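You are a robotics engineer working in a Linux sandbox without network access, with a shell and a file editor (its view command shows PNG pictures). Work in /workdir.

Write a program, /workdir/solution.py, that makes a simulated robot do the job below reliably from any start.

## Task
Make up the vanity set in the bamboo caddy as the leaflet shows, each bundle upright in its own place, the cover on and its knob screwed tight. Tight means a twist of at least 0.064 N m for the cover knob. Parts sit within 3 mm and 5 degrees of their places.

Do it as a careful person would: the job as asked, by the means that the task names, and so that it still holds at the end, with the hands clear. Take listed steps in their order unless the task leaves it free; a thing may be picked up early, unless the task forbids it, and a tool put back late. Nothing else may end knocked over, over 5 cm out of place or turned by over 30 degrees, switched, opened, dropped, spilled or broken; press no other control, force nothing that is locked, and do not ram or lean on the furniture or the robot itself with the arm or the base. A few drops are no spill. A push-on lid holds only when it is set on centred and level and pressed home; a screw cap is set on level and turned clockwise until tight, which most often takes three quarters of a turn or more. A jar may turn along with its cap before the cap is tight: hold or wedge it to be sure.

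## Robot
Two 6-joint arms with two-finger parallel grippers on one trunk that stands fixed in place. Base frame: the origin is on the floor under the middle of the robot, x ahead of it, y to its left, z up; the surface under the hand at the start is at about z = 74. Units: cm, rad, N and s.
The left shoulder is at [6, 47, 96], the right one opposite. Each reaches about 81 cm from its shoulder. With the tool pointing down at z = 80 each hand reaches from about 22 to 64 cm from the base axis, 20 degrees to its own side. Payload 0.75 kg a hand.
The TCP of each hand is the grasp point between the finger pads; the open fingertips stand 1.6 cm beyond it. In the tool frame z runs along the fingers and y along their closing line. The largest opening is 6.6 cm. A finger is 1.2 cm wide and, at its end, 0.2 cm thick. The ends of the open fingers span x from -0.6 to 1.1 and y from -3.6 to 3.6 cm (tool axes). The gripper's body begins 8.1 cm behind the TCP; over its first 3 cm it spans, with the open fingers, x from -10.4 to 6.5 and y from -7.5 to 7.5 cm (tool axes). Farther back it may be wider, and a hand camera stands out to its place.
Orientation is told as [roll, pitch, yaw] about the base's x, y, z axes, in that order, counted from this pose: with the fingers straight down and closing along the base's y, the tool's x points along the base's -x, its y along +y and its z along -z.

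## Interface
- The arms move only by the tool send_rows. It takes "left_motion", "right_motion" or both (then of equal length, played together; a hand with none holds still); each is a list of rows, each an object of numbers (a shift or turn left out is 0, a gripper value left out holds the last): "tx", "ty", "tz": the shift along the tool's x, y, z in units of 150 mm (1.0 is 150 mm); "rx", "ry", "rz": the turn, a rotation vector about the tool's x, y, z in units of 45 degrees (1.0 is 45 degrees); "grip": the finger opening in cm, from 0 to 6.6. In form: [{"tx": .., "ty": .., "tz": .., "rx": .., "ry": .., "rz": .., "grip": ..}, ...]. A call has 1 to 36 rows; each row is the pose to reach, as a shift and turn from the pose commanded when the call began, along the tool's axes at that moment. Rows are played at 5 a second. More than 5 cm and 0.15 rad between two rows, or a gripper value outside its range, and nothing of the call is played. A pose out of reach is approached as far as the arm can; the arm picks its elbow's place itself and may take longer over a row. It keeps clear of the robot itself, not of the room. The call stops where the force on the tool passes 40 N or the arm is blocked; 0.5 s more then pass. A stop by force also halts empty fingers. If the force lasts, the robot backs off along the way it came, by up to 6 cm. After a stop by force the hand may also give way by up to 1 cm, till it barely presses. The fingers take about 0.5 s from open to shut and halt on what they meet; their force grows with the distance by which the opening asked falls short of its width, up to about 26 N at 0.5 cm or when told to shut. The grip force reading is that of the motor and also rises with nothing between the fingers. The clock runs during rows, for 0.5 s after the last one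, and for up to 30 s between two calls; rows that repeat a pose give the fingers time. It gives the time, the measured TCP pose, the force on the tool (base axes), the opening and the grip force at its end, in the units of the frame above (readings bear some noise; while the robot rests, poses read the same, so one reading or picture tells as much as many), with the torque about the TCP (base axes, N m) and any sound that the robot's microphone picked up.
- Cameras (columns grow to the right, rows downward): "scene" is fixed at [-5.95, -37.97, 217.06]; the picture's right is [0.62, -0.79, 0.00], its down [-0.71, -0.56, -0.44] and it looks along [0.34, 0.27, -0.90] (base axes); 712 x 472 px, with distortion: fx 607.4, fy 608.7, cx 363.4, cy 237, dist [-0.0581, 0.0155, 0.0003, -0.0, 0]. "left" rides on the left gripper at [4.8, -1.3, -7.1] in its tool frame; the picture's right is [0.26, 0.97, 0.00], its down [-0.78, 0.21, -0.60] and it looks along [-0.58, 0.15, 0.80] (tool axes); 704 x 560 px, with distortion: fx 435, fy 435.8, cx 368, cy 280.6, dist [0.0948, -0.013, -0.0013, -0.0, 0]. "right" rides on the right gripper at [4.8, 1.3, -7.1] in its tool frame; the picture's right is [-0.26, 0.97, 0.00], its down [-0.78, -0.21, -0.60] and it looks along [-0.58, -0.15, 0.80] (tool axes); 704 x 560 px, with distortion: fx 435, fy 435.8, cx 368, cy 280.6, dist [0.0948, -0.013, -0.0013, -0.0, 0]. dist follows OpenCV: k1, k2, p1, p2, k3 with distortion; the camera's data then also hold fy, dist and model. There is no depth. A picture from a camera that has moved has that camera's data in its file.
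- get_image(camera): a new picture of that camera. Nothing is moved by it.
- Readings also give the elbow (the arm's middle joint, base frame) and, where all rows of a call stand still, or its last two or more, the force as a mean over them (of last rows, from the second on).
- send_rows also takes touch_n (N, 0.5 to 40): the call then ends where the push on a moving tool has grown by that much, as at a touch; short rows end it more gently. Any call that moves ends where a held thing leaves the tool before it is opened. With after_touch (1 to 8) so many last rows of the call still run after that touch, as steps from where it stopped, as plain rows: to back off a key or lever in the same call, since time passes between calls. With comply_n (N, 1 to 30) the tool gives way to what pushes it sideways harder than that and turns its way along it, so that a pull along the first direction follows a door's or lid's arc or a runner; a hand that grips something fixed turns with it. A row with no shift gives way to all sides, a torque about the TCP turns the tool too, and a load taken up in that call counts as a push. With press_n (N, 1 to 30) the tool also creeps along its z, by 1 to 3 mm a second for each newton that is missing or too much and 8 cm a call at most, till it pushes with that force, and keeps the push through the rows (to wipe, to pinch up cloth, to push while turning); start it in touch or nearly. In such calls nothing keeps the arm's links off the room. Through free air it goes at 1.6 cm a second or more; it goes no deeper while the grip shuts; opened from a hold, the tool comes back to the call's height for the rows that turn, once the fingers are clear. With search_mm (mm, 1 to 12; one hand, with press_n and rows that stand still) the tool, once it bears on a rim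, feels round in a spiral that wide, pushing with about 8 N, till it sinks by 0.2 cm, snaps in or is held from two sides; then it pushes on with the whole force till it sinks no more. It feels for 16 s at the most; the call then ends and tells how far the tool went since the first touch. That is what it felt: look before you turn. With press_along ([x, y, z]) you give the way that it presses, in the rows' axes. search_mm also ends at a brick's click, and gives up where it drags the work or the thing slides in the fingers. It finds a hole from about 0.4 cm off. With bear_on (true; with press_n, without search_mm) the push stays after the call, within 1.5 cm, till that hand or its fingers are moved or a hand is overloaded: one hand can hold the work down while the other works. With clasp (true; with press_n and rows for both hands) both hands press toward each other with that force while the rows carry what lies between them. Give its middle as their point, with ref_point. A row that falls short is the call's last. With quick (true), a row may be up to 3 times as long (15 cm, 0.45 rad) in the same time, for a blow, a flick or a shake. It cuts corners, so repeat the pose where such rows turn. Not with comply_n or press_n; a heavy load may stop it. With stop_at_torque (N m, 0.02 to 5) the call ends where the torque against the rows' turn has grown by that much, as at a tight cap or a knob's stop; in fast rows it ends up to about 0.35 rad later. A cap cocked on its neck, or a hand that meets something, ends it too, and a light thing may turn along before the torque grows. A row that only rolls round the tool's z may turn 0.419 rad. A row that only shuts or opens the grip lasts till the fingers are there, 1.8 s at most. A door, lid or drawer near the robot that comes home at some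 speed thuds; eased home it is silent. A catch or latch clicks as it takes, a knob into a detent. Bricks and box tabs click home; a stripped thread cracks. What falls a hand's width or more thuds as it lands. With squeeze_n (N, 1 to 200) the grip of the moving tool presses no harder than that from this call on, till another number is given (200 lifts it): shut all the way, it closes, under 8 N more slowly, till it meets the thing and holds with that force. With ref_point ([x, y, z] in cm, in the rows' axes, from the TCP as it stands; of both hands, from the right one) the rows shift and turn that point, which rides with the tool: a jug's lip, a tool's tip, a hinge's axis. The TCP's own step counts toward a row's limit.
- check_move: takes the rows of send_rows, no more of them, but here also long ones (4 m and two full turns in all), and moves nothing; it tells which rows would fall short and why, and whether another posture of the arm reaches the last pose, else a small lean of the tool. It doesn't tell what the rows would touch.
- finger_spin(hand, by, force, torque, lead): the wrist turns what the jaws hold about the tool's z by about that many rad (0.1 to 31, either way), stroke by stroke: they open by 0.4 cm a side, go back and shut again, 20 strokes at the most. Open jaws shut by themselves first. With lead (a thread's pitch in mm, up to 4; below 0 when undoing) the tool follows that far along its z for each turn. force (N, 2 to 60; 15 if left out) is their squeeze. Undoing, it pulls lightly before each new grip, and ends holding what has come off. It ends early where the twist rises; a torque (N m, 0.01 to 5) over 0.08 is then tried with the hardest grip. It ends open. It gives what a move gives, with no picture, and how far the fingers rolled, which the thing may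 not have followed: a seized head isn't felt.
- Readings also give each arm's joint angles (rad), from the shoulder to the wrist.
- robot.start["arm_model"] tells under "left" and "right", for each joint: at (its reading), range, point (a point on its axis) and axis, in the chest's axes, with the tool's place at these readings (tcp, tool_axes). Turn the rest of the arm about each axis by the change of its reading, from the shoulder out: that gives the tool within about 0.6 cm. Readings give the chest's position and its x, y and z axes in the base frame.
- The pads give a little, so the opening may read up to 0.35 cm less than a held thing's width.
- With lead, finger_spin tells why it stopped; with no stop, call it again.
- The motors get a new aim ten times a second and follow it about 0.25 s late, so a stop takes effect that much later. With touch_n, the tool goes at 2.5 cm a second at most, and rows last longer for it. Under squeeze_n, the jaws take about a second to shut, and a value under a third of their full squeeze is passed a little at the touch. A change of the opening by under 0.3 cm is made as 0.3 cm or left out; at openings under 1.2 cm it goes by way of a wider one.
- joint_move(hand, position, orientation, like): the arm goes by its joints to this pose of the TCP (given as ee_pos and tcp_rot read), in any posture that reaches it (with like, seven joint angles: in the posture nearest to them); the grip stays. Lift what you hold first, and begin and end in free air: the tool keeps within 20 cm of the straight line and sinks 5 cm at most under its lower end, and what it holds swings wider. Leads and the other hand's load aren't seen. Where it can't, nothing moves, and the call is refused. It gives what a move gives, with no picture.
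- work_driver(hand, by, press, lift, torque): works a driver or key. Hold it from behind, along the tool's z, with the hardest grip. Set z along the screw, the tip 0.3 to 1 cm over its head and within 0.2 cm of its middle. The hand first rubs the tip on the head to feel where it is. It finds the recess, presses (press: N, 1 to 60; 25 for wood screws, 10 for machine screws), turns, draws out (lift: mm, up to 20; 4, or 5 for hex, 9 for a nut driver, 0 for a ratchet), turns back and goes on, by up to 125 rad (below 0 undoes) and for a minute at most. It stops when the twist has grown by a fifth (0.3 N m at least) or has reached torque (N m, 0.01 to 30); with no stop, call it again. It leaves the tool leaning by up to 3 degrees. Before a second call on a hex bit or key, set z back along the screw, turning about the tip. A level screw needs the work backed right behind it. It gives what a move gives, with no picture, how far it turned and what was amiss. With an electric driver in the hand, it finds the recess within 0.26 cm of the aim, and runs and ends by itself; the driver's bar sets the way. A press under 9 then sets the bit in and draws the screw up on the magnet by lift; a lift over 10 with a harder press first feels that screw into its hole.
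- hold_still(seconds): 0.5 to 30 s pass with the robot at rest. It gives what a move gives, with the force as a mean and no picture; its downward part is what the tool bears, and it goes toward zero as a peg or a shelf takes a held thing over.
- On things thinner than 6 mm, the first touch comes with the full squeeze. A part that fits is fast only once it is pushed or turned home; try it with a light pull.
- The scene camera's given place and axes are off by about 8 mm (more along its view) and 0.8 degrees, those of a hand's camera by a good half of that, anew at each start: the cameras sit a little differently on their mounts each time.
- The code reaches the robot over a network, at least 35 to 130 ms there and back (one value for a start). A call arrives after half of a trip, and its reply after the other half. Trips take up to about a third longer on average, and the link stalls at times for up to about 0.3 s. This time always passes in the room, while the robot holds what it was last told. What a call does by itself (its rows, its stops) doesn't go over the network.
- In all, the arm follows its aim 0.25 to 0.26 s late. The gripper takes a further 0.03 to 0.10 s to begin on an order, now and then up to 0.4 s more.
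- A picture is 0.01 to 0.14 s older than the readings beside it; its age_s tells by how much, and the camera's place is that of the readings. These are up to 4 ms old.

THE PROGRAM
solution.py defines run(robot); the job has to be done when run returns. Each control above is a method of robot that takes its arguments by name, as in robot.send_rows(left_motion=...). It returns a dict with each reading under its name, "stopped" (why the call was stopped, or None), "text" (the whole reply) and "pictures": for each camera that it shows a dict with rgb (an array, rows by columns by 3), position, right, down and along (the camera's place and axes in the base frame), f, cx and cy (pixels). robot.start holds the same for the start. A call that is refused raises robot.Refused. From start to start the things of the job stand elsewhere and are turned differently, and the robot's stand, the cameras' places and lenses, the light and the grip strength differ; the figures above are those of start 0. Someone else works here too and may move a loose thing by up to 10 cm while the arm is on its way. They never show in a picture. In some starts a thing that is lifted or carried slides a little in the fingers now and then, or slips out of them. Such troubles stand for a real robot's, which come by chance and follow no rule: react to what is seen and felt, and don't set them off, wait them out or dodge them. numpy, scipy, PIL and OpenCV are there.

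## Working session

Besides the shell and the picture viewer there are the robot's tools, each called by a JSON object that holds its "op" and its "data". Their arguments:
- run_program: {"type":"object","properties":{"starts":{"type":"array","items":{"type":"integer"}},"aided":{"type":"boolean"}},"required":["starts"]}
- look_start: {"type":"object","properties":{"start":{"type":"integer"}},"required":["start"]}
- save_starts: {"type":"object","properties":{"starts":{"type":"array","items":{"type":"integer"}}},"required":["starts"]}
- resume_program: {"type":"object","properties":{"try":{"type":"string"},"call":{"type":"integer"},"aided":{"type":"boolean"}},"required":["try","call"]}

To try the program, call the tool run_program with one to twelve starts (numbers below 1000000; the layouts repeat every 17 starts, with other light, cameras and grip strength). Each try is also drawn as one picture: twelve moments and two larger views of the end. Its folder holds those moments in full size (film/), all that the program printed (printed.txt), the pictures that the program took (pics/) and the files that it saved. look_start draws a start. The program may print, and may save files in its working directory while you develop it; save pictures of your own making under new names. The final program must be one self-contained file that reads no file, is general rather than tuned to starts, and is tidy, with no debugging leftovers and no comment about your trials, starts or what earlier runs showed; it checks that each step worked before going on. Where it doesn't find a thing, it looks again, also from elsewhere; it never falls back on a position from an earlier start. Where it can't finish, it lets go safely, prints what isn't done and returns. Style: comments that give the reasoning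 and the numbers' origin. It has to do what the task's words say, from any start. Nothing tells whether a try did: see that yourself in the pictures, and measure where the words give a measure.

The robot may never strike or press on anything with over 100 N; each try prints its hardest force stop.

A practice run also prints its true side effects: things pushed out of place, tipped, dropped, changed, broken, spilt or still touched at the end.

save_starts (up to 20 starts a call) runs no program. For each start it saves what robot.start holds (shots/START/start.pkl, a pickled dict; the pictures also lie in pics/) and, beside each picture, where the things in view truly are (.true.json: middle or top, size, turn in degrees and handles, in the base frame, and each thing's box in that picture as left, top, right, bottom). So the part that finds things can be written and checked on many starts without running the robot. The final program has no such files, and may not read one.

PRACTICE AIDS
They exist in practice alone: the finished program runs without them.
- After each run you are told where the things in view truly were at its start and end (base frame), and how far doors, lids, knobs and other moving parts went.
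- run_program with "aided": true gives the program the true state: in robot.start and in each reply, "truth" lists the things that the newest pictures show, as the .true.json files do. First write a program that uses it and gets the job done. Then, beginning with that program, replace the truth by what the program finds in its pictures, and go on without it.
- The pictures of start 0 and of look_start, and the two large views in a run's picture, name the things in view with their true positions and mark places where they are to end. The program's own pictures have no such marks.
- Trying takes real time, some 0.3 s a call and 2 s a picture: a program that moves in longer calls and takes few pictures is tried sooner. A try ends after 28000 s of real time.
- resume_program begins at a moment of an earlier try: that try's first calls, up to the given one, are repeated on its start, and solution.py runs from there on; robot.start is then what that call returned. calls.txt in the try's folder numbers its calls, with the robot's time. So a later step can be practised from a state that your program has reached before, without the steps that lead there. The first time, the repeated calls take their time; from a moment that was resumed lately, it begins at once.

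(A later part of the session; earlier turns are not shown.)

```bash
cd /workdir && cat src/50_room.py src/55_cell.py src/60_survey.py src/62_seek.py
```

```text
# ---------------------------------------------------------------------------
# Keeping clear: the arm as balls, all else as boxes and cylinders.
# ---------------------------------------------------------------------------

class Blocks:
    """Obstacles, each a (pose, half sizes, round) triple."""

    def __init__(self, blocks):
        self.blocks = [(inverse(place).astype(np.float32), np.array(half, np.float32), is_round,
                        place[2, 3] + np.abs(place[2, :3]) @ half) for place, half, is_round in blocks]

    def distance(self, points, radii=0.0):
        """The gap (cm) from each ball to the nearest block or the table; 4 at most."""
        points = np.asarray(points, np.float32)
        radii = np.broadcast_to(radii, points.shape[:-1])
        low = points[..., 2] - radii
        gap = np.minimum(low - TABLE_TOP, 4.0)
        for back, half, is_round, top in self.blocks:
            near = low < top + 4
            out = np.abs(carry(back, points[near]))
            if is_round:
                out[:, 0], out[:, 1] = length(out[:, :2]), -9
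            out -= half
            gap[near] = np.minimum(gap[near], length(np.maximum(out, 0)) + np.minimum(out.max(1), 0) - radii[near])
        return gap


def block(xs, ys, zs):
    low, high = np.array([xs, ys, zs], float).T
    return pose((low + high) / 2), np.abs(high - low) / 2, False


MAT_BLOCK = block((-28, 28), (-14, 16), (-2, 0))
ANYWHERE = block((-50, 50), (-25, 30), (-2, 7.5))  # where a part may stand that is not found
FIXED_BLOCKS = ([block((-8.1, 8.1), (a * 2.2, a * 2.9), (0, CADDY_RIM)) for a in SIDES]
                + [block((a * 7.4, a * 8.1), (-2.9, 2.9), (0, CADDY_RIM)) for a in SIDES]
                + [block((a * 6.7, a * 8.8), (-3.6, 3.6), (0, 0.95)) for a in SIDES]
                + [block((-8, 8), (-2.8, 2.8), (0, CADDY_FLOOR))]
                + [block((x - 1.1, x + 1.1), (y - 2.8, y + 2.8), (0, HOLDER_RIM)) for x, y in HOLDERS])


@lru_cache(maxsize=None)
def finger_points(gap):
    """Points on the fingers, closer together than a divider is thick plus twice the margin."""
    points = []
    for side in SIDES:
        tip, back = finger_corners(side, gap, 7.2).reshape(2, 4, 3)
        points += [ring for share in np.linspace(0, 1, 11) ** 1.3 for corners in [tip + share * (back - tip)]
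                   for ring in (corners, (corners + corners[[1, 3, 0, 2]]) / 2)]
    return np.vstack(points)


def hand_balls(gap, sign):
    """Rows of (x, y, z, radius) in the tool's frame: carriages, rail, bracket, camera, motor."""
    return np.array([(x, a * (gap / 2 + 2.6), -6.6, 1.7) for a in SIDES for x in (-1.3, 0.4)]
                    + [(x, y, -10.3, 2.4) for y in (-4.8, -1.6, 1.6, 4.8) for x in (-1.3, 1.0)]
                    + [(-5, 0, -11.2, 2.6), (-8, 0, -10.6, 2.8), (5.0, 1.3 * sign, -8.0, 1.8),
                       (0, 0, -14.5, 3.6), (0, 0, -19.5, 3.8)])


def arm_balls(arm, q, gap):
    """Centres and radii of the balls of an arm, without its fingers, at one or many postures."""
    frames = arm.model.frames(q)
    hand = hand_balls(gap, arm.sign)
    forearm = [(0, 0, z) for z in np.linspace(0, 25, 6)]
    upper = [(0, 0, z) for z in np.linspace(0, 30, 6)]
    centres = [carry(frames[..., 5, :, :], hand[:, :3]), carry(frames[..., 2, :, :], forearm),
               carry(frames[..., 1, :, :], upper)]
    return np.concatenate(centres, -2), np.r_[hand[:, 3], [4.0] * 6, [5.0] * 6]


# ---------------------------------------------------------------------------
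# What the robot knows of the table, and how it looks at it.
# ---------------------------------------------------------------------------

class Thing:
    """A loose part: its pose (None while it is not found) and how sure that is."""

    def __init__(self, name, kind, shape, half, x, foot):
        self.name, self.kind, self.shape = name, kind, shape
        self.half, self.is_round = np.array(half), kind in ("bundle", "knob")
        self.goal = pose((x, 0, foot + half[2]))
        self.place, self.last = None, None
        self.holder, self.held, self.grasp = None, None, None
        self.grasps = grasps_of(self)

    def now(self):
        return self.holder.tool @ self.held if self.holder else self.place

    def lose(self):
        if self.now() is not None:
            self.last = self.now()
        if self.holder:
            self.holder.load = None
        self.place = self.holder = None

    def block(self):
        return self.now(), self.half, self.is_round

    def skin(self):
        """Points on the outline of its block, at most about a cm apart."""
        if self.is_round:
            ring = np.array([(np.cos(a), np.sin(a)) for a in np.arange(12) * np.pi / 6])
        else:
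            xs, ys = (np.linspace(-1, 1, int(2 * h) + 2) for h in self.half[:2])
            ring = np.array([(x, y) for x in xs for y in ys if max(abs(x), abs(y)) == 1])
        return np.array([(x, y, z) for x, y in ring for z in np.linspace(-1, 1, 4)]) * self.half


class View:
    """A picture, the camera's pose, and the covariance of that pose's twist in the caddy's frame."""

    def __init__(self, picture, camera, spread, hands):
        self.picture, self.camera, self.spread, self.hands = picture, camera, spread, hands


class Sighting:
    """The twist by which a thing is off its expected place, from one view after the other.

    blurs holds for each view the covariance that its camera's own doubt adds to that twist.
    """

    def __init__(self, thing, place, prior, views, blurs, scenery, rng):
        self.twist, self.studs, spread = np.zeros(6), [], prior
        for view in views:
            others, here, blur = scenery + view.hands, nudge(place, self.twist), blurs[view]
            information, pull, trust = np.zeros((6, 6)), np.zeros(6), 1.0
            if thing.kind == "cover":
                stud = StudFit(view.picture, view.camera, here, others, spread + blur)
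                self.studs.append(stud.support)
                # Its edges lie in bands 3 mm wide, and it is chance which side of them shows.
                information, pull, trust = stud.information, stud.pull, 0.02
            doubt = np.linalg.inv(np.linalg.inv(spread + blur) + information)
            shift = doubt @ pull
            fit = Fit(view.picture, view.camera, thing.shape, nudge(here, shift), others, doubt, rng)
            if fit.count > 15 and fit.support > 0.3:
                information = information + trust * fit.information
                pull = pull + trust * (fit.pull + fit.information @ shift)
            blend = np.linalg.inv(np.eye(6) + information @ blur)
            spread = np.linalg.inv(np.linalg.inv(spread) + blend @ information)
            self.twist = self.twist + spread @ blend @ pull
        slop = spread_of([0.1 if thing.kind == "cover" else 0.02] * 3, [0.004] * 3)
        self.fits = [Fit(view.picture, view.camera, thing.shape, nudge(place, self.twist), scenery + view.hands,
                         blurs[view] + slop, None) for view in views]
        count = sum(fit.count for fit in self.fits)
        support = sum(fit.support * fit.count for fit in self.fits) / max(count, 30)
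        self.found = max(self.studs) > 0.3 or support > 0.6 if self.studs else support > 0.4
        self.merit = (sum(fit.merit for fit in self.fits) * (0.3 if self.studs else 1) + 30 * sum(self.studs)
                      - self.twist @ np.linalg.solve(prior, self.twist) / 2)


class Cell:
    """The two arms, the board and the parts."""

    def __init__(self, robot):
        self.robot, self.rng = robot, np.random.default_rng(0)
        self.arms = [Arm(robot, "left"), Arm(robot, "right")]
        divider = Shape([box((-0.17, 0.17), (-2.14, 2.14), (-3.3, 3.3), "walnut")], 0.15, creased=False)
        self.dividers = [Thing(name, "divider", divider, (0.2, 2.15, 3.3), x, CADDY_FLOOR)
                         for name, x in zip(("left divider", "right divider"), SLOTS)]
        # The leaflet shows the bundles in this order from the left, each in the middle of its third.
        self.bundles = [Thing(name, "bundle", shape, (1.85, 1.85, half), x, CADDY_FLOOR) for name, shape, half, x in (
            ("pink swabs", swab_shape("pink", "pink sticks", "pink tips"), 3.75, -5),
            ("pad stack", pad_shape(), 3.45, 0),
            ("black swabs", swab_shape("black", "sticks", "black"), 3.75, 5))]
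        self.cover = Thing("cover", "cover", cover_shape(), (8.1, 2.9, 2.9), 0, CADDY_SHOULDER)
        self.knob = Thing("knob", "knob", knob_shape(), (1.4, 1.4, 1.3), 0, CADDY_SHOULDER + 5.85)
        self.things = self.dividers + self.bundles + [self.cover, self.knob]
        self.leaflet, self.scene_camera, self.lookout = None, None, None
        self.turns, self.tight = 0.0, False

    def other(self, arm):
        return self.arms[arm is self.arms[0]]

    def scenery(self, but=None):
        """[(shape, pose)] of all that is known, but for the board or one thing."""
        return ([(shape, np.eye(4)) for shape in (TABLE, BOARD) if shape is not but]
                + [(LEAFLET, self.leaflet)] * (self.leaflet is not None)
                + [(t.shape, t.now()) for t in self.things if t is not but and t.now() is not None])

    def look(self, arm):
        """Take a picture with a hand camera; the board in it refines the arm's calibration."""
        picture = Picture(self.robot.get_image(camera=arm.side)["pictures"][arm.side])
        camera, spread = arm.model.camera(arm.q)
        hands = [(hand_shape(a.gap), a.tool) for a in self.arms]
        fit = Fit(picture, camera, BOARD, np.eye(4), self.scenery(BOARD) + hands, spread, self.rng)
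        if fit.count > 40 and fit.support > 0.45:
            arm.model.board_sights.append((arm.q, *fit.sight()))
            arm.model.solve()
            camera = inverse(nudge(fit.seen, fit.twist))
            spread = np.linalg.inv(fit.information + fit.stiffness)
            hands[self.arms.index(arm)] = hand_shape(arm.gap), camera @ inverse(arm.model.mount)
        view = View(picture, camera, spread, hands)
        view.board, view.arm, view.gap, view.q = fit, arm, arm.gap, arm.q
        return view

    def looks(self, arm):
        """The views of the lookout, if one is posted, and of an arm."""
        return [self.look(a) for a in (self.lookout, arm) if a]

    def fit(self, thing, views, spread):
        """Fit a thing in some views and, if it is there, move it to where it is. Tells whether it is."""
        own = [view for view in views if thing.holder and view.arm is thing.holder]
        place = own[0].camera @ inverse(thing.holder.model.mount) @ thing.held if own else thing.now()
        back = adjoint(inverse(place))
        blurs = {view: back @ (view.spread + sum(v.spread for v in own)) @ back.T * (view not in own) for view in views}
        sightings = [Sighting(thing, place, spread, order, blurs, self.scenery(thing), rng)
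                     for order, rng in [(views, None)] + [(order, self.rng) for order in permutations(views)]]
        # A search can be lured to a neighbour's stronger edges, so it has to explain more than staying does.
        sightings[0].merit += 2
        best = self.last_fit = max(sightings, key=lambda sighting: sighting.merit)
        self.all_fits = sightings
        if best.found and thing.holder:
            thing.held = nudge(thing.held, best.twist)
        elif best.found:
            thing.place = nudge(thing.place, best.twist)
        return best.found

    # -- keeping clear ------------------------------------------------------

    def blocks(self, *but, mat=True):
        blocks = FIXED_BLOCKS + [MAT_BLOCK] * mat
        blocks += [t.block() for t in self.things if t not in but and t.place is not None and not t.holder]
        if any(t.now() is None for t in self.things):
            blocks.append(ANYWHERE)
        if self.leaflet is not None:
            blocks.append((self.leaflet @ pose((0, 0, -3)), LEAFLET_HALF + (0.5, 1, 3.3), False))
        return Blocks(blocks)

    def room(self, arm, path, blocks, gap=None, alone=False):
        """For each posture, the least gap (cm) of the fingers, and that of the arm's bulk."""
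        gap = arm.gap if gap is None else gap
        centres, radii = arm_balls(arm, path, gap)
        fingers = blocks.distance(carry(arm.model.tool(path), finger_points(round(gap, 1)))).min(-1)
        bulk = blocks.distance(centres, radii).min(-1)
        if alone:
            return fingers, bulk
        other = self.other(arm)
        others, other_radii = arm_balls(other, other.q, OPEN)
        apart = (length(centres[..., None, :] - others) - radii[:, None] - other_radii).min((-1, -2))
        # The fingers stand 6 cm out from the balls, on either hand.
        return fingers, np.minimum(bulk, apart - 9)

    def route(self, arm, start, end, load=None, held=None):
        """A clear joint path between two postures: the lowest of a few arches."""
        blocks = self.blocks(load)
        for height in (0, 0.05, 0.1, 0.16, 0.24, 0.35, 0.5):
            for arch in ((0, -1, 0, 0, 0, 0), (0, -1.6, 1.1, 0, 0.5, 0))[:1 + (height > 0)]:
                corners = [start, start + height * np.array(arch), end + height * np.array(arch), end]
                path = np.vstack([np.linspace(a, b, int(np.abs(b - a) @ [40, 40, 30, 15, 15, 8]) + 2)
                                  for a, b in zip(corners, corners[1:])])
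                fingers, bulk = self.room(arm, path, blocks)
                room = np.minimum(fingers, bulk)
                if load:
                    room = np.minimum(room, blocks.distance(carry(arm.model.tool(path) @ held, load.skin())).min(-1))
                # The arm trails and cuts corners by up to 2 cm; its ends are as clear as they are.
                places = arm.model.tool(path)[:, :3, 3]
                wanted = np.minimum(2.2, np.minimum(*[room[i] - 0.3 + 0.3 * length(places - places[i]) for i in (0, -1)]))
                if (room > wanted).all():
                    return path
        return None

    def travel(self, arm, q, grip=None):
        if arm is self.lookout:
            self.lookout = None
        load = arm.load
        path = self.route(arm, arm.q, q, load, load and load.held)
        if path is None:
            raise Trouble(f"no clear way for the {arm.side} arm")
        arm.follow(path, 2.8 if load else 3.6, grip)

    def park(self, arm):
        if length(arm.q - arm.park) > 0.2:
            self.travel(arm, arm.park)


# ---------------------------------------------------------------------------
# Looking around.
# ---------------------------------------------------------------------------

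def overview(cell):
    """A view of the scene camera, with both arms out of its way; the board tells where that camera is."""
    for arm in cell.arms:
        cell.park(arm)
    picture = Picture(cell.robot.get_image(camera="scene")["pictures"]["scene"])
    fit = Fit(picture, cell.scene_camera, BOARD, np.eye(4), cell.scenery(BOARD), spread_of([0.5, 0.5, 1], [0.012] * 3), cell.rng)
    view = View(picture, inverse(nudge(fit.seen, fit.twist)), np.linalg.inv(fit.information + fit.stiffness), [])
    view.board, view.arm = fit, None
    return view


def viewpoints(cell, arm, target, distance):
    """Random postures from which an arm's camera sees a point from at least a distance, and their merits."""
    count, mount = 1500, arm.model.mount
    leans = turn(np.c_[cell.rng.uniform(-1.1, 1.1, (count, 2)), np.zeros(count)])
    axes = leans @ hinge(Z, cell.rng.uniform(-np.pi, np.pi, count))[:, :3, :3] @ FINGERS_DOWN
    # The fingers hide the picture's lower third, so the target is put above its middle.
    sight = axes @ mount[:3, :3] @ unit((0, -0.25, 1))
    far = distance * cell.rng.uniform(1, 1.4, (count, 1))
    q = arm.model.angles(pose(target - far * sight - axes @ mount[:3, 3], axes))
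    good = within_range(q) & (np.abs(q[:, 3]) < 1.6) & (np.abs(q[:, 5]) < 2.4) & (q[:, 2] > 0.75) & (sight[:, 2] < -0.55)
    return q[good], -0.15 * length(q[good] - arm.q) - far[good, 0] / distance


def go_to_best(cell, arm, q, merit, grip=None):
    """Travel to the best of some postures that is well clear of everything. Tells whether there is one."""
    roomy = np.minimum(*cell.room(arm, q, cell.blocks())) > 3.5
    for choice in q[roomy][np.argsort(-merit[roomy])[:40]]:
        if cell.route(arm, arm.q, choice) is not None:
            cell.travel(arm, choice, grip)
            return True
    return False


def look_at(cell, arm, target, distance, earlier, grip=None):
    """Look at a point from about a distance, in a posture unlike those of earlier views. Gives one view or none."""
    q, merit = viewpoints(cell, arm, target, distance)
    merit += np.min([length((q - view.q) * (1, 1, 1, 0.7, 1, 0.4)) for view in earlier if view.arm is arm]
                    + [np.ones(len(q))], 0)
    return [cell.look(arm)] if go_to_best(cell, arm, q, merit, grip) else []


def post_lookout(cell, thing, end):
    """Bring the free hand's camera to where it sees a held part from the side, all the way down to its end.

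    The holding hand's own camera cannot tell a part that has slid from one that has swung.
    """
    holder, arm = thing.holder, cell.other(thing.holder)
    target = (thing.now()[:3, 3] + end[:3, 3]) / 2
    q, merit = viewpoints(cell, arm, target, 26)
    eyes = (arm.model.tool(q) @ arm.model.mount)[:, :3, 3]
    sights = unit(target - eyes)
    merit += 1.5 * length(np.cross(sights, unit(target - (holder.tool @ holder.model.mount)[:3, 3]))) + sights[:, 2]
    merit += np.minimum(np.abs(sights @ holder.tool[:3, 1]), 0.5)  # a swing in the grip shows along its axis
    points = thing.skin()[::5]
    for i in np.argsort(-merit)[:80]:
        for place in (thing.now(), end):
            rays = carry(place, points) - eyes[i]
            screens = cell.scenery(thing)[2:] + [(hand_shape(holder.gap), place @ inverse(thing.held))]
            merit[i] += np.mean(trace(screens, eyes[i], unit(rays))[0] > length(rays))
    cell.lookout = arm if go_to_best(cell, arm, q, merit, OPEN) else None


def seat_camera(cell, views):
    """Find the fingers' outlines, which tell where the camera sits on the hand.

    One view can take a finger's ridge for its outline, so each view's answer is tried in all.
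    """
    model = views[0].arm.model

    def fits(mount, spread):
        return [Fit(view.picture, view.camera, finger_shape(view.gap), view.camera @ inverse(mount),
                    cell.scenery(), spread, cell.rng) for view in views]

    wide = 2 * adjoint(model.mount) @ model.PRIOR[18:, 18:] @ adjoint(model.mount).T
    guesses = [inverse(fit.sight()[0]) for fit in fits(model.mount, wide)]
    best = max((fits(guess, wide / 400) for guess in guesses), key=lambda tried: sum(fit.support for fit in tried))
    model.finger_sights = [fit.sight() for fit in best if fit.count > 40 and fit.support > 0.5]
    model.solve()
    return best


def sweep(cell, arm):
    """Views of an arm's half of the table, from unlike postures and with several finger gaps."""
    views = []
    for x, y, distance, gap in ((0, 2, 36, OPEN), (14, 4, 34, OPEN), (24, -8, 30, 4.0), (4, -10, 28, OPEN),
                                (22, 14, 30, 3.0), (2, 12, 28, OPEN), (0, 0, 24, OPEN)):
        views += look_at(cell, arm, np.array([arm.sign * x, y, 2]), distance, views, gap)
    cell.park(arm)
    return views


def rests_of(thing):
    """The ways in which a part rests on level ground, as poses over the point under its middle."""
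    upright, lying = pose((0, 0, thing.half[2])), hinge(Y, np.pi / 2, (0, 0, thing.half[0] - 0.03))
    return {"divider": [lying], "bundle": [upright, lying], "cover": [upright],
            "knob": [upright, lying, hinge(Y, np.pi, (0, 0, thing.half[2]))]}[thing.kind]


def match(cell, thing, views, reach, grain):
    """Move a thing to where its edges fit best in several views at once, and tell how well (0 to 1).

    reach limits the shift and turn along the caddy's axes; grain is the pictures' blur in cm.
    """
    start, sights = thing.place, []
    for view in sorted(views, key=lambda view: length(view.camera[:3, 3] - start[:3, 3])):
        pixels = grain * view.picture.focal[0] / length(view.camera[:3, 3] - start[:3, 3])
        blur = 2 ** int(np.clip(round(np.log2(pixels)), 0, 3))
        edges = Edges(view.picture, view.camera, thing.shape, start, cell.scenery(thing) + view.hands, min(blur, 3), 90)
        if len(edges) >= 20 and len(sights) < 6:
            sights.append((view, edges, blur))

    def places(rows):
        turns = rows[..., 3:] - thing.is_round * (rows[..., 3:] @ start[:3, 2:3]) * start[:3, 2]
        return pose(start[:3, 3] + rows[..., :3], turn(turns) @ start[:3, :3])

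    def score(rows):
        tried = places(rows)
        return sum(len(edges) * edges.scores(view.picture, inverse(view.camera) @ tried, blur)
                   for view, edges, blur in sights) / (sum(len(edges) for _, edges, _ in sights) + 20)

    if not sights:
        return 0.0
    row, merit = climb(score, -np.array(reach), reach, 600, cell.rng, 120)
    thing.place = places(row)
    return merit


def levelled(thing, homes):
    """The resting pose that is nearest to a thing's pose: in one of its homes, or else on level ground."""
    place, options = thing.place, []
    for home in homes:
        if length(place[:3, 3] - home[:3, 3]) < 1:
            return pose((*place[:2, 3], home[2, 3]), home[:3, :3])
    for rest in rests_of(thing):
        # The part's own direction that points up; a round part may have rolled.
        up = unit(place[2, :3] * (1, 1, 0)) if thing.is_round and abs(rest[2, 2]) < 0.5 else rest[2, :3]
        for sign in SIDES if thing.kind in ("bundle", "divider") else (1,):
            axes = swing(sign * place[:3, :3] @ up, UP) @ place[:3, :3]
            options.append((sign * place[2, :3] @ up, pose((*place[:2, 3], level_at(place[:3, 3]) + rest[2, 3]), axes)))
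    return max(options, key=lambda option: option[0])[1]


def locate(cell, thing, views, middle=(0, 1), reach=(42, 27)):
    """Search views for a thing, first by its colours and then by its edges. Tells whether it is found."""
    low, high = np.subtract(middle, reach), np.add(middle, reach)
    scenery = cell.scenery(thing)
    hull = Hull(thing, [Cues(view, scenery, thing.shape) for view in views], (*low, TABLE_TOP + 0.2), (*high, 8.5))
    guesses = []
    for rest in rests_of(thing):
        spots = [np.full(2, np.inf)]

        def score(rows):
            fresh = (length(rows[:, None, :2] - spots) > 3.5).all(1)
            return hull.score(level_poses(rows, level_at(rows)) @ rest) * fresh

        for _ in range(3):
            row, merit = climb(score, (*low, 0), (*high, 2 * np.pi), 12000, cell.rng)
            spots.append(row[:2])
            guesses.append((merit, level_poses(row, level_at(row)) @ rest))
    guesses = [place for _, place in sorted(guesses, key=lambda guess: -guess[0])[:6]]
    homes = HOLDER_PLACES + [divider.goal for divider in cell.dividers] if thing.kind == "divider" else [thing.goal]
    taken = [t.place[:3, 3] for t in cell.things if t.place is not None and t is not thing and t.kind == thing.kind]
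    # A part's edges score 0.3 to 0.6 where it is, and under 0.25 on other things.
    best, found = 0.27, None
    for number, thing.place in enumerate(guesses + homes):
        if number < len(guesses):
            match(cell, thing, views, (2, 2, 0, 0, 0, 0.4), 0.3)
        match(cell, thing, views, (0.4, 0.4, 0.4, 0.12, 0.12, 0.1), 0.15)
        merit = match(cell, thing, views, (0.15, 0.15, 0.15, 0.04, 0.04, 0.04), 0.05)
        if merit > best and hull.score(thing.place) > 0.1 and all(length(thing.place[:3, 3] - t) > 1 for t in taken):
            best, found = merit, thing.place
    thing.place, thing.merit = found, best
    if found is not None:
        # It rests level, unless it fits clearly better leaning on something.
        thing.place = levelled(thing, homes)
        match(cell, thing, views, (0.5, 0.5, 0, 0, 0, 0.1), 0.15)
        if match(cell, thing, views, (0.15, 0.15, 0, 0, 0, 0.04), 0.05) < best * (0.8 if thing is cell.cover else 0.9):
            thing.place = found
    return found is not None


def survey(cell):
    """Find the board and the leaflet, calibrate the arms while they look over the table, and find the parts."""
    for arm in cell.arms:
        arm.follow(np.linspace(arm.q, arm.park, 40))
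    picture = Picture(cell.robot.get_image(camera="scene")["pictures"]["scene"])
    base = inverse(find_board(picture, cell.rng))
    cell.scene_camera, cell.base = base @ picture.told_pose, base
    for arm in cell.arms:
        arm.model = Calibration(base @ arm.shoulder, arm.mount())
    views = [overview(cell)]
    cell.leaflet = find_leaflet(views[0].picture, views[0].camera, cell.rng)
    for arm in cell.arms:
        views += sweep(cell, arm)
        seat_camera(cell, [view for view in views if view.arm is arm])
    for thing in cell.dividers + cell.bundles + [cell.knob, cell.cover]:
        locate(cell, thing, views)
    return views


def seek(cell, thing):
    """Find a part again: first around where it last was, then all over the table."""
    if thing.last is not None:
        spot = np.array([*thing.last[:2, 3], 2])
        arm = min(cell.arms, key=lambda arm: length(arm.model.shoulder[:3, 3] - spot))
        views = [overview(cell)]
        for distance in (34, 30, 28, 26):
            views += look_at(cell, arm, spot, distance, views, OPEN)
        if locate(cell, thing, views, spot[:2], (16, 16)):
            return
    if not locate(cell, thing, [overview(cell)] + [view for arm in cell.arms for view in sweep(cell, arm)]):
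        raise Trouble(f"the {thing.name} is not found")
```

```bash
cd /workdir && cat src/70_plan.py src/90_job.py
```

```text
# ---------------------------------------------------------------------------
# Choosing an arm and a grasp that serve both where a part is and where it goes.
# ---------------------------------------------------------------------------

# tool is its pose in the part's frame, and pad the point of the tool that bears on the part.
Grasp = namedtuple("Grasp", "tool pad width opening cost")
Move = namedtuple("Move", "arm grasp start end final cost")
STOP_COST = 2.0  # of setting a part down on the way: as much as two grasps that lean by 45 degrees
HOVER = 7.5      # cm before a grasp, from where the camera sees the whole part


def grasps_of(thing):
    """Grasps by the part's upper end, its +z. The fingers close along its y; the hand may lean about that line."""
    top, leans = thing.half[2], [0, 10, 20, 30, 38, 45, 52, 60]
    # Each hold: the height on the part, the point of the tool, leans, width, opening, cost.
    holds = {
        "divider": [(top - 1.8, PAD, leans, 4.3, 5.8, 0), (top - 1.2, PAD, leans, 4.3, 5.8, 0.4)],
        "bundle": [(top - 2.0, PAD, leans, 3.7, 5.6, 0), (top - 1.2, PAD, leans, 3.7, 5.6, 0.5),
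                   (0, PAD, [75, 90], 3.7, 5.6, 0.3), (0, TIP, [60, 75, 90], 3.7, 5.2, 1.0)],
        "cover": [(top - 2.0, PAD, leans, 5.8, OPEN, 0), (top - 1.2, PAD, leans, 5.8, OPEN, 0.5)],
        "knob": [(0.4, PAD, leans, 2.75, 4.6, 0), (0.4, TIP, range(0, 181, 15), 2.75, 4.6, 0.6)],
    }[thing.kind]
    spins = [0] * len(holds)
    if thing.kind == "cover":
        # Its walls fix the hand's heading. Its stud does not, so by that it is reached farther out.
        spins += list(np.arange(12) * np.pi / 12)
        holds += [(top + 0.68, TIP, [20, 35, 50], STUD_WIDTH, 3.0, 1.0)] * 12
    grasps = [Grasp(hinge(Z, spin) @ hinge(Y, np.radians(lean), (0, 0, height)) @ pose(axes=FINGERS_DOWN)
                    @ hinge(Z, roll) @ pose(-pad), pad, *rest)
              for spin, (height, pad, leans, *rest) in zip(spins, holds) for lean in leans for roll in (0, np.pi)]
    itself, balls = Blocks([(pose((0, 0, 50)), thing.half, thing.is_round)]), hand_balls(3, 0)
    return [g for g in grasps if itself.distance(carry(raised(g.tool, 50), balls[:, :3]), balls[:, 3]).min() > 0.3]


def spins_of(thing):
    """The turns about its own axis that leave a part as it is."""
    return hinge(Z, np.arange(0, 2 * np.pi, np.pi / 12 if thing.is_round else np.pi))


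def relabels_of(thing):
    """All turns that leave a part as it is; bundles and dividers are alike at both ends."""
    spins = spins_of(thing)
    return np.vstack([spins, hinge(Y, np.pi) @ spins]) if thing.kind in ("bundle", "divider") else spins


def ramp(value, free, costly):
    """0 up to free, 1 at costly, and growing by the square."""
    return np.maximum((value - free) / (costly - free), 0) ** 2


def cramp(q):
    """What speaks against postures: near its ends and its singular poses the arm aims badly."""
    return np.where(within_range(q), 0, np.inf) + (
        ramp(q[..., 2], 1.1, 0.72) + ramp(q[..., 4], 0.6, 0.33)
        + ramp(np.abs(q[..., 3]), 1.2, 2.0) + ramp(np.abs(q[..., 5]), 2.2, 2.9))


def strain(arm, tools, rise):
    """What speaks against tool poses and those rise cm above them; infinite out of reach."""
    lean, slant = np.arccos(np.clip(-tools[..., 2, 2], -1, 1)), np.abs(tools[..., 2, 1])
    cost, fair = np.full(lean.shape, np.inf), (lean < 1.15) & (slant < 0.55)
    tools = tools[fair]
    cost[fair] = (ramp(lean[fair], 0, 0.8) + ramp(slant[fair], 0, 0.3)
                  + ramp((tools @ arm.model.mount)[..., 2, 2], -0.5, 0.1)  # the camera should see the board
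                  + sum(cramp(arm.model.angles(raised(tools, height))) for height in (0, rise)) / 2)
    return cost


def crowding(cell, arm, tool, grasp, blocks, rise):
    """What speaks against the hand's way in and out; infinite where it would touch."""
    ways = ((grasp.opening, [tool @ pose((0, 0, -back)) for back in (0, 1.5, 3, 5, HOVER)]),
            (grasp.width, [raised(tool, height) for height in (0, rise / 2, rise)]))
    fingers = bulk = np.inf
    for gap, tools in ways:
        path = arm.model.angles(np.array(tools))
        if not within_range(path).all():
            return np.inf
        fingers, bulk = np.minimum((fingers, bulk), np.min(cell.room(arm, path, blocks, gap, alone=True), 1))
    return np.inf if fingers < 0.15 or bulk < 0.7 else ramp(fingers, 0.9, 0.3) + ramp(bulk, 2.5, 1.0)


def rise_at(thing, place):
    """How far a part goes straight up or down there: in the caddy it must clear what stands in it."""
    if not in_caddy(place):
        return 3.0
    return {"divider": 4.8, "bundle": 8.5, "cover": 6.3, "knob": 2.5}[thing.kind]


def in_caddy(place):
    return abs(place[0, 3]) < 8 and abs(place[1, 3]) < 3


class Site:
    """A place of a part under its labels, with what each arm and grasp cost there.

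    Crowding is slow to work out, so it is added only where a plan relies on it.
    """

    def __init__(self, cell, thing, places, grasps, blocks):
        self.cell, self.places, self.grasps, self.blocks = cell, places, grasps, blocks
        self.rise = rise_at(thing, places[0])
        tools = places[:, None] @ np.array([grasp.tool for grasp in grasps])
        self.costs = np.stack([strain(arm, tools, self.rise) for arm in cell.arms], 1)
        self.exact = np.isinf(self.costs)

    def firm(self, arm, grasp):
        """Make the least cost of an arm and a grasp exact; gives the part's pose for it."""
        costs, exact = self.costs[:, arm, grasp], self.exact[:, arm, grasp]
        while not exact[label := costs.argmin()]:
            tool = self.places[label] @ self.grasps[grasp].tool
            costs[label] += crowding(self.cell, self.cell.arms[arm], tool, self.grasps[grasp], self.blocks, self.rise)
            exact[label] = True
        return self.places[label]


def free_spots(cell, thing):
    """Poses in which a part can be set down on the way: on the mat, or a divider in a holder."""
    others = [t.place[:3, 3] for t in cell.things if t is not thing and t.place is not None]
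    if thing.kind == "divider":
        return [home for home in HOLDER_PLACES if all(length(home[:3, 3] - other) > 2 for other in others)]
    blocks, spots = cell.blocks(thing, mat=False), []
    for rest in rests_of(thing)[:2]:
        yaws = [0] if thing.is_round and rest[2, 2] > 0.5 else np.arange(0, 2 * np.pi, np.pi / 6)
        for row in product(range(-24, 25, 6), (-10, -7.5, -3, 2, 7.5, 11), yaws[:12 if thing.kind == "knob" else 6]):
            place = level_poses(np.array(row), 0) @ rest
            rim = carry(place, thing.skin()) * (1, 1, 0) + (0, 0, 0.8)
            if (np.abs(rim[:, :2] - BOARD_MIDDLE) < BOARD_HALF - 1).all() and blocks.distance(rim).min() > 1.6:
                spots.append(place)
    return spots


def cheapest(first, stops, tolls, goal, grasp_costs, count):
    """The cheapest chain of so many stops: its cost, and [(arm, grasp, where to)] with -1 for the goal."""
    carrying, trail = first + grasp_costs, []
    for _ in range(count):
        arriving = (carrying + stops).reshape(len(stops), -1)
        leaving = (arriving.min(1) + tolls)[:, None, None] + stops
        trail.append((arriving.argmin(1), leaving.argmin(0).ravel()))
        carrying = leaving.min(0) + grasp_costs
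    total = carrying + goal
    legs = [(total.argmin(), -1)]
    for arrivals, origins in reversed(trail):
        stop = origins[legs[0][0]]
        legs.insert(0, (arrivals[stop], stop))
    return total.min(), [(*divmod(choice, len(grasp_costs)), stop) for choice, stop in legs]


def plan(cell, thing, without=None, away=None, clearance=18):
    """The first move of the cheapest way to a part's goal, from where it lies or as it is held; or None.

    without is another part to leave out of account. With away, the way leads
    over a spot that is clearance cm from that point.
    """
    grasps, blocks, labels = thing.grasps, cell.blocks(thing, without), relabels_of(thing)
    if thing.holder:
        grasps = [thing.grasp._replace(tool=inverse(thing.held))] + grasps
    grasp_costs = np.array([grasp.cost for grasp in grasps])
    goal = Site(cell, thing, thing.goal @ spins_of(thing), grasps, blocks)
    goal.costs[..., [grasp.width == STUD_WIDTH for grasp in grasps]] = np.inf  # too loose a hold to press with
    start = Site(cell, thing, thing.now() @ labels, grasps, blocks)
    if thing.holder:
        start.costs[:], start.exact[:] = np.inf, True
        start.costs[0, cell.arms.index(thing.holder), 0] = 0
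    best, stops, least, tolls = None, [], None, None
    for count in range(away is not None, 3):
        if best and best.cost < count * STOP_COST + 0.5:
            break
        if count and not stops:
            stops = [Site(cell, thing, spot @ labels, grasps, blocks) for spot in free_spots(cell, thing)
                     if away is None or length(spot[:3, 3] - away) >= clearance]
            if not stops:
                break
            least = np.array([stop.costs.min(0) for stop in stops])
            # Short ways are better, and a lying part may roll.
            tolls = np.array([STOP_COST + 0.01 * length(stop.places[0, :3, 3] - thing.now()[:3, 3])
                              + 0.5 * (stop.places[0, 2, 2] < 0.5) for stop in stops])
        while True:
            cost, legs = cheapest(start.costs.min(0), least, tolls, goal.costs.min(0), grasp_costs, count)
            if cost >= (best.cost if best else np.inf):
                break
            sites = [start] + [stops[stop] for *_, stop in legs[:-1]] + [goal]
            before = sum(site.exact.sum() for site in sites)
            ends = [[site.firm(arm, grasp) for site in sites[i:i + 2]] for i, (arm, grasp, _) in enumerate(legs)]
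            for *_, stop in legs[:-1]:
                least[stop] = stops[stop].costs.min(0)
            if sum(site.exact.sum() for site in sites) == before:
                best = Move(cell.arms[legs[0][0]], grasps[legs[0][1]], *ends[0], count == 0, cost)
                break
    return best


# ---------------------------------------------------------------------------
# The job.
# ---------------------------------------------------------------------------

def in_place(cell, thing):
    """Whether a part is done. The limits keep the measuring error within the 3 mm and 5 degrees allowed."""
    if thing.place is None or thing.holder:
        return False
    if thing is cell.knob:
        return cell.tight
    off = length(thing.place[:3, 3] - thing.goal[:3, 3])
    return off < (0.2 if thing.kind == "bundle" else 0.3) and abs(thing.place[2, 2]) > np.cos(0.06)


def next_move(cell, thing):
    """The part to move next, and how: the one that is due, or one that lies in its way."""
    move = plan(cell, thing)
    if move is None or move.cost > 5 * STOP_COST:
        for other in cell.things:
            near = other.place is not None and length(other.place[:3, 3] - thing.place[:3, 3]) < 20
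            if other is thing or not near or in_place(cell, other):
                continue
            freed = plan(cell, thing, without=other)
            if freed and (move is None or freed.cost + 2 * STOP_COST < move.cost):
                aside = plan(cell, other, away=thing.place[:3, 3])
                if aside:
                    return other, aside, thing.place[:3, 3]
    if move is None:
        thing.lose()
        raise Trouble(f"no arm can bring the {thing.name} to its place")
    return thing, move, None


def advance(cell, thing):
    """Do the next step for a part."""
    if thing.place is None:
        seek(cell, thing)
    elif thing is cell.knob and on_stud(thing, thing.place):
        screw_knob(cell)
    else:
        thing, move, away = next_move(cell, thing)
        take(cell, thing, move)
        # It may sit in the hand otherwise than planned, so where it goes is chosen anew.
        move = plan(cell, thing, away=away)
        if move is None:
            raise Trouble(f"the {thing.name} cannot be set down as it is held")
        put(cell, thing, move)


def recover(cell):
    """After trouble, set down what is still held and draw the hands back."""
    for arm in cell.arms:
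        thing = arm.load
        try:
            if thing and holds(arm, thing.grasp):
                move = plan(cell, thing, away=np.zeros(3), clearance=0)
                if move:
                    put(cell, thing, move)
        except Trouble as trouble:
            print(trouble)
        thing = arm.load
        try:
            if thing and holds(arm, thing.grasp):
                arm.line(raised(arm.tool, TABLE_TOP - carry(thing.now(), thing.skin())[:, 2].min()), 0.5,
                         free=False, touch_n=6)
        except Trouble:
            pass  # it has touched down
        if thing:
            thing.lose()
        if arm.tool[2, 3] < 14:
            try:
                arm.grip(min(arm.gap + 1.5, OPEN))
                arm.line(arm.tool @ pose((0, 0, -HOVER)), 1.0)
            except Trouble as trouble:
                print(trouble)


def run(robot):
    cell = Cell(robot)
    survey(cell)
    for _ in range(40):
        due = [thing for thing in cell.things if not in_place(cell, thing)]
        if not due:
            break
        try:
            advance(cell, due[0])
        except Trouble as trouble:
            print(trouble)
            recover(cell)
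    for arm in cell.arms:
        cell.park(arm)
    left = [thing.name for thing in cell.things if not in_place(cell, thing)]
    print("Not done: " + ", ".join(left) if left else "The vanity set is made up.")
```

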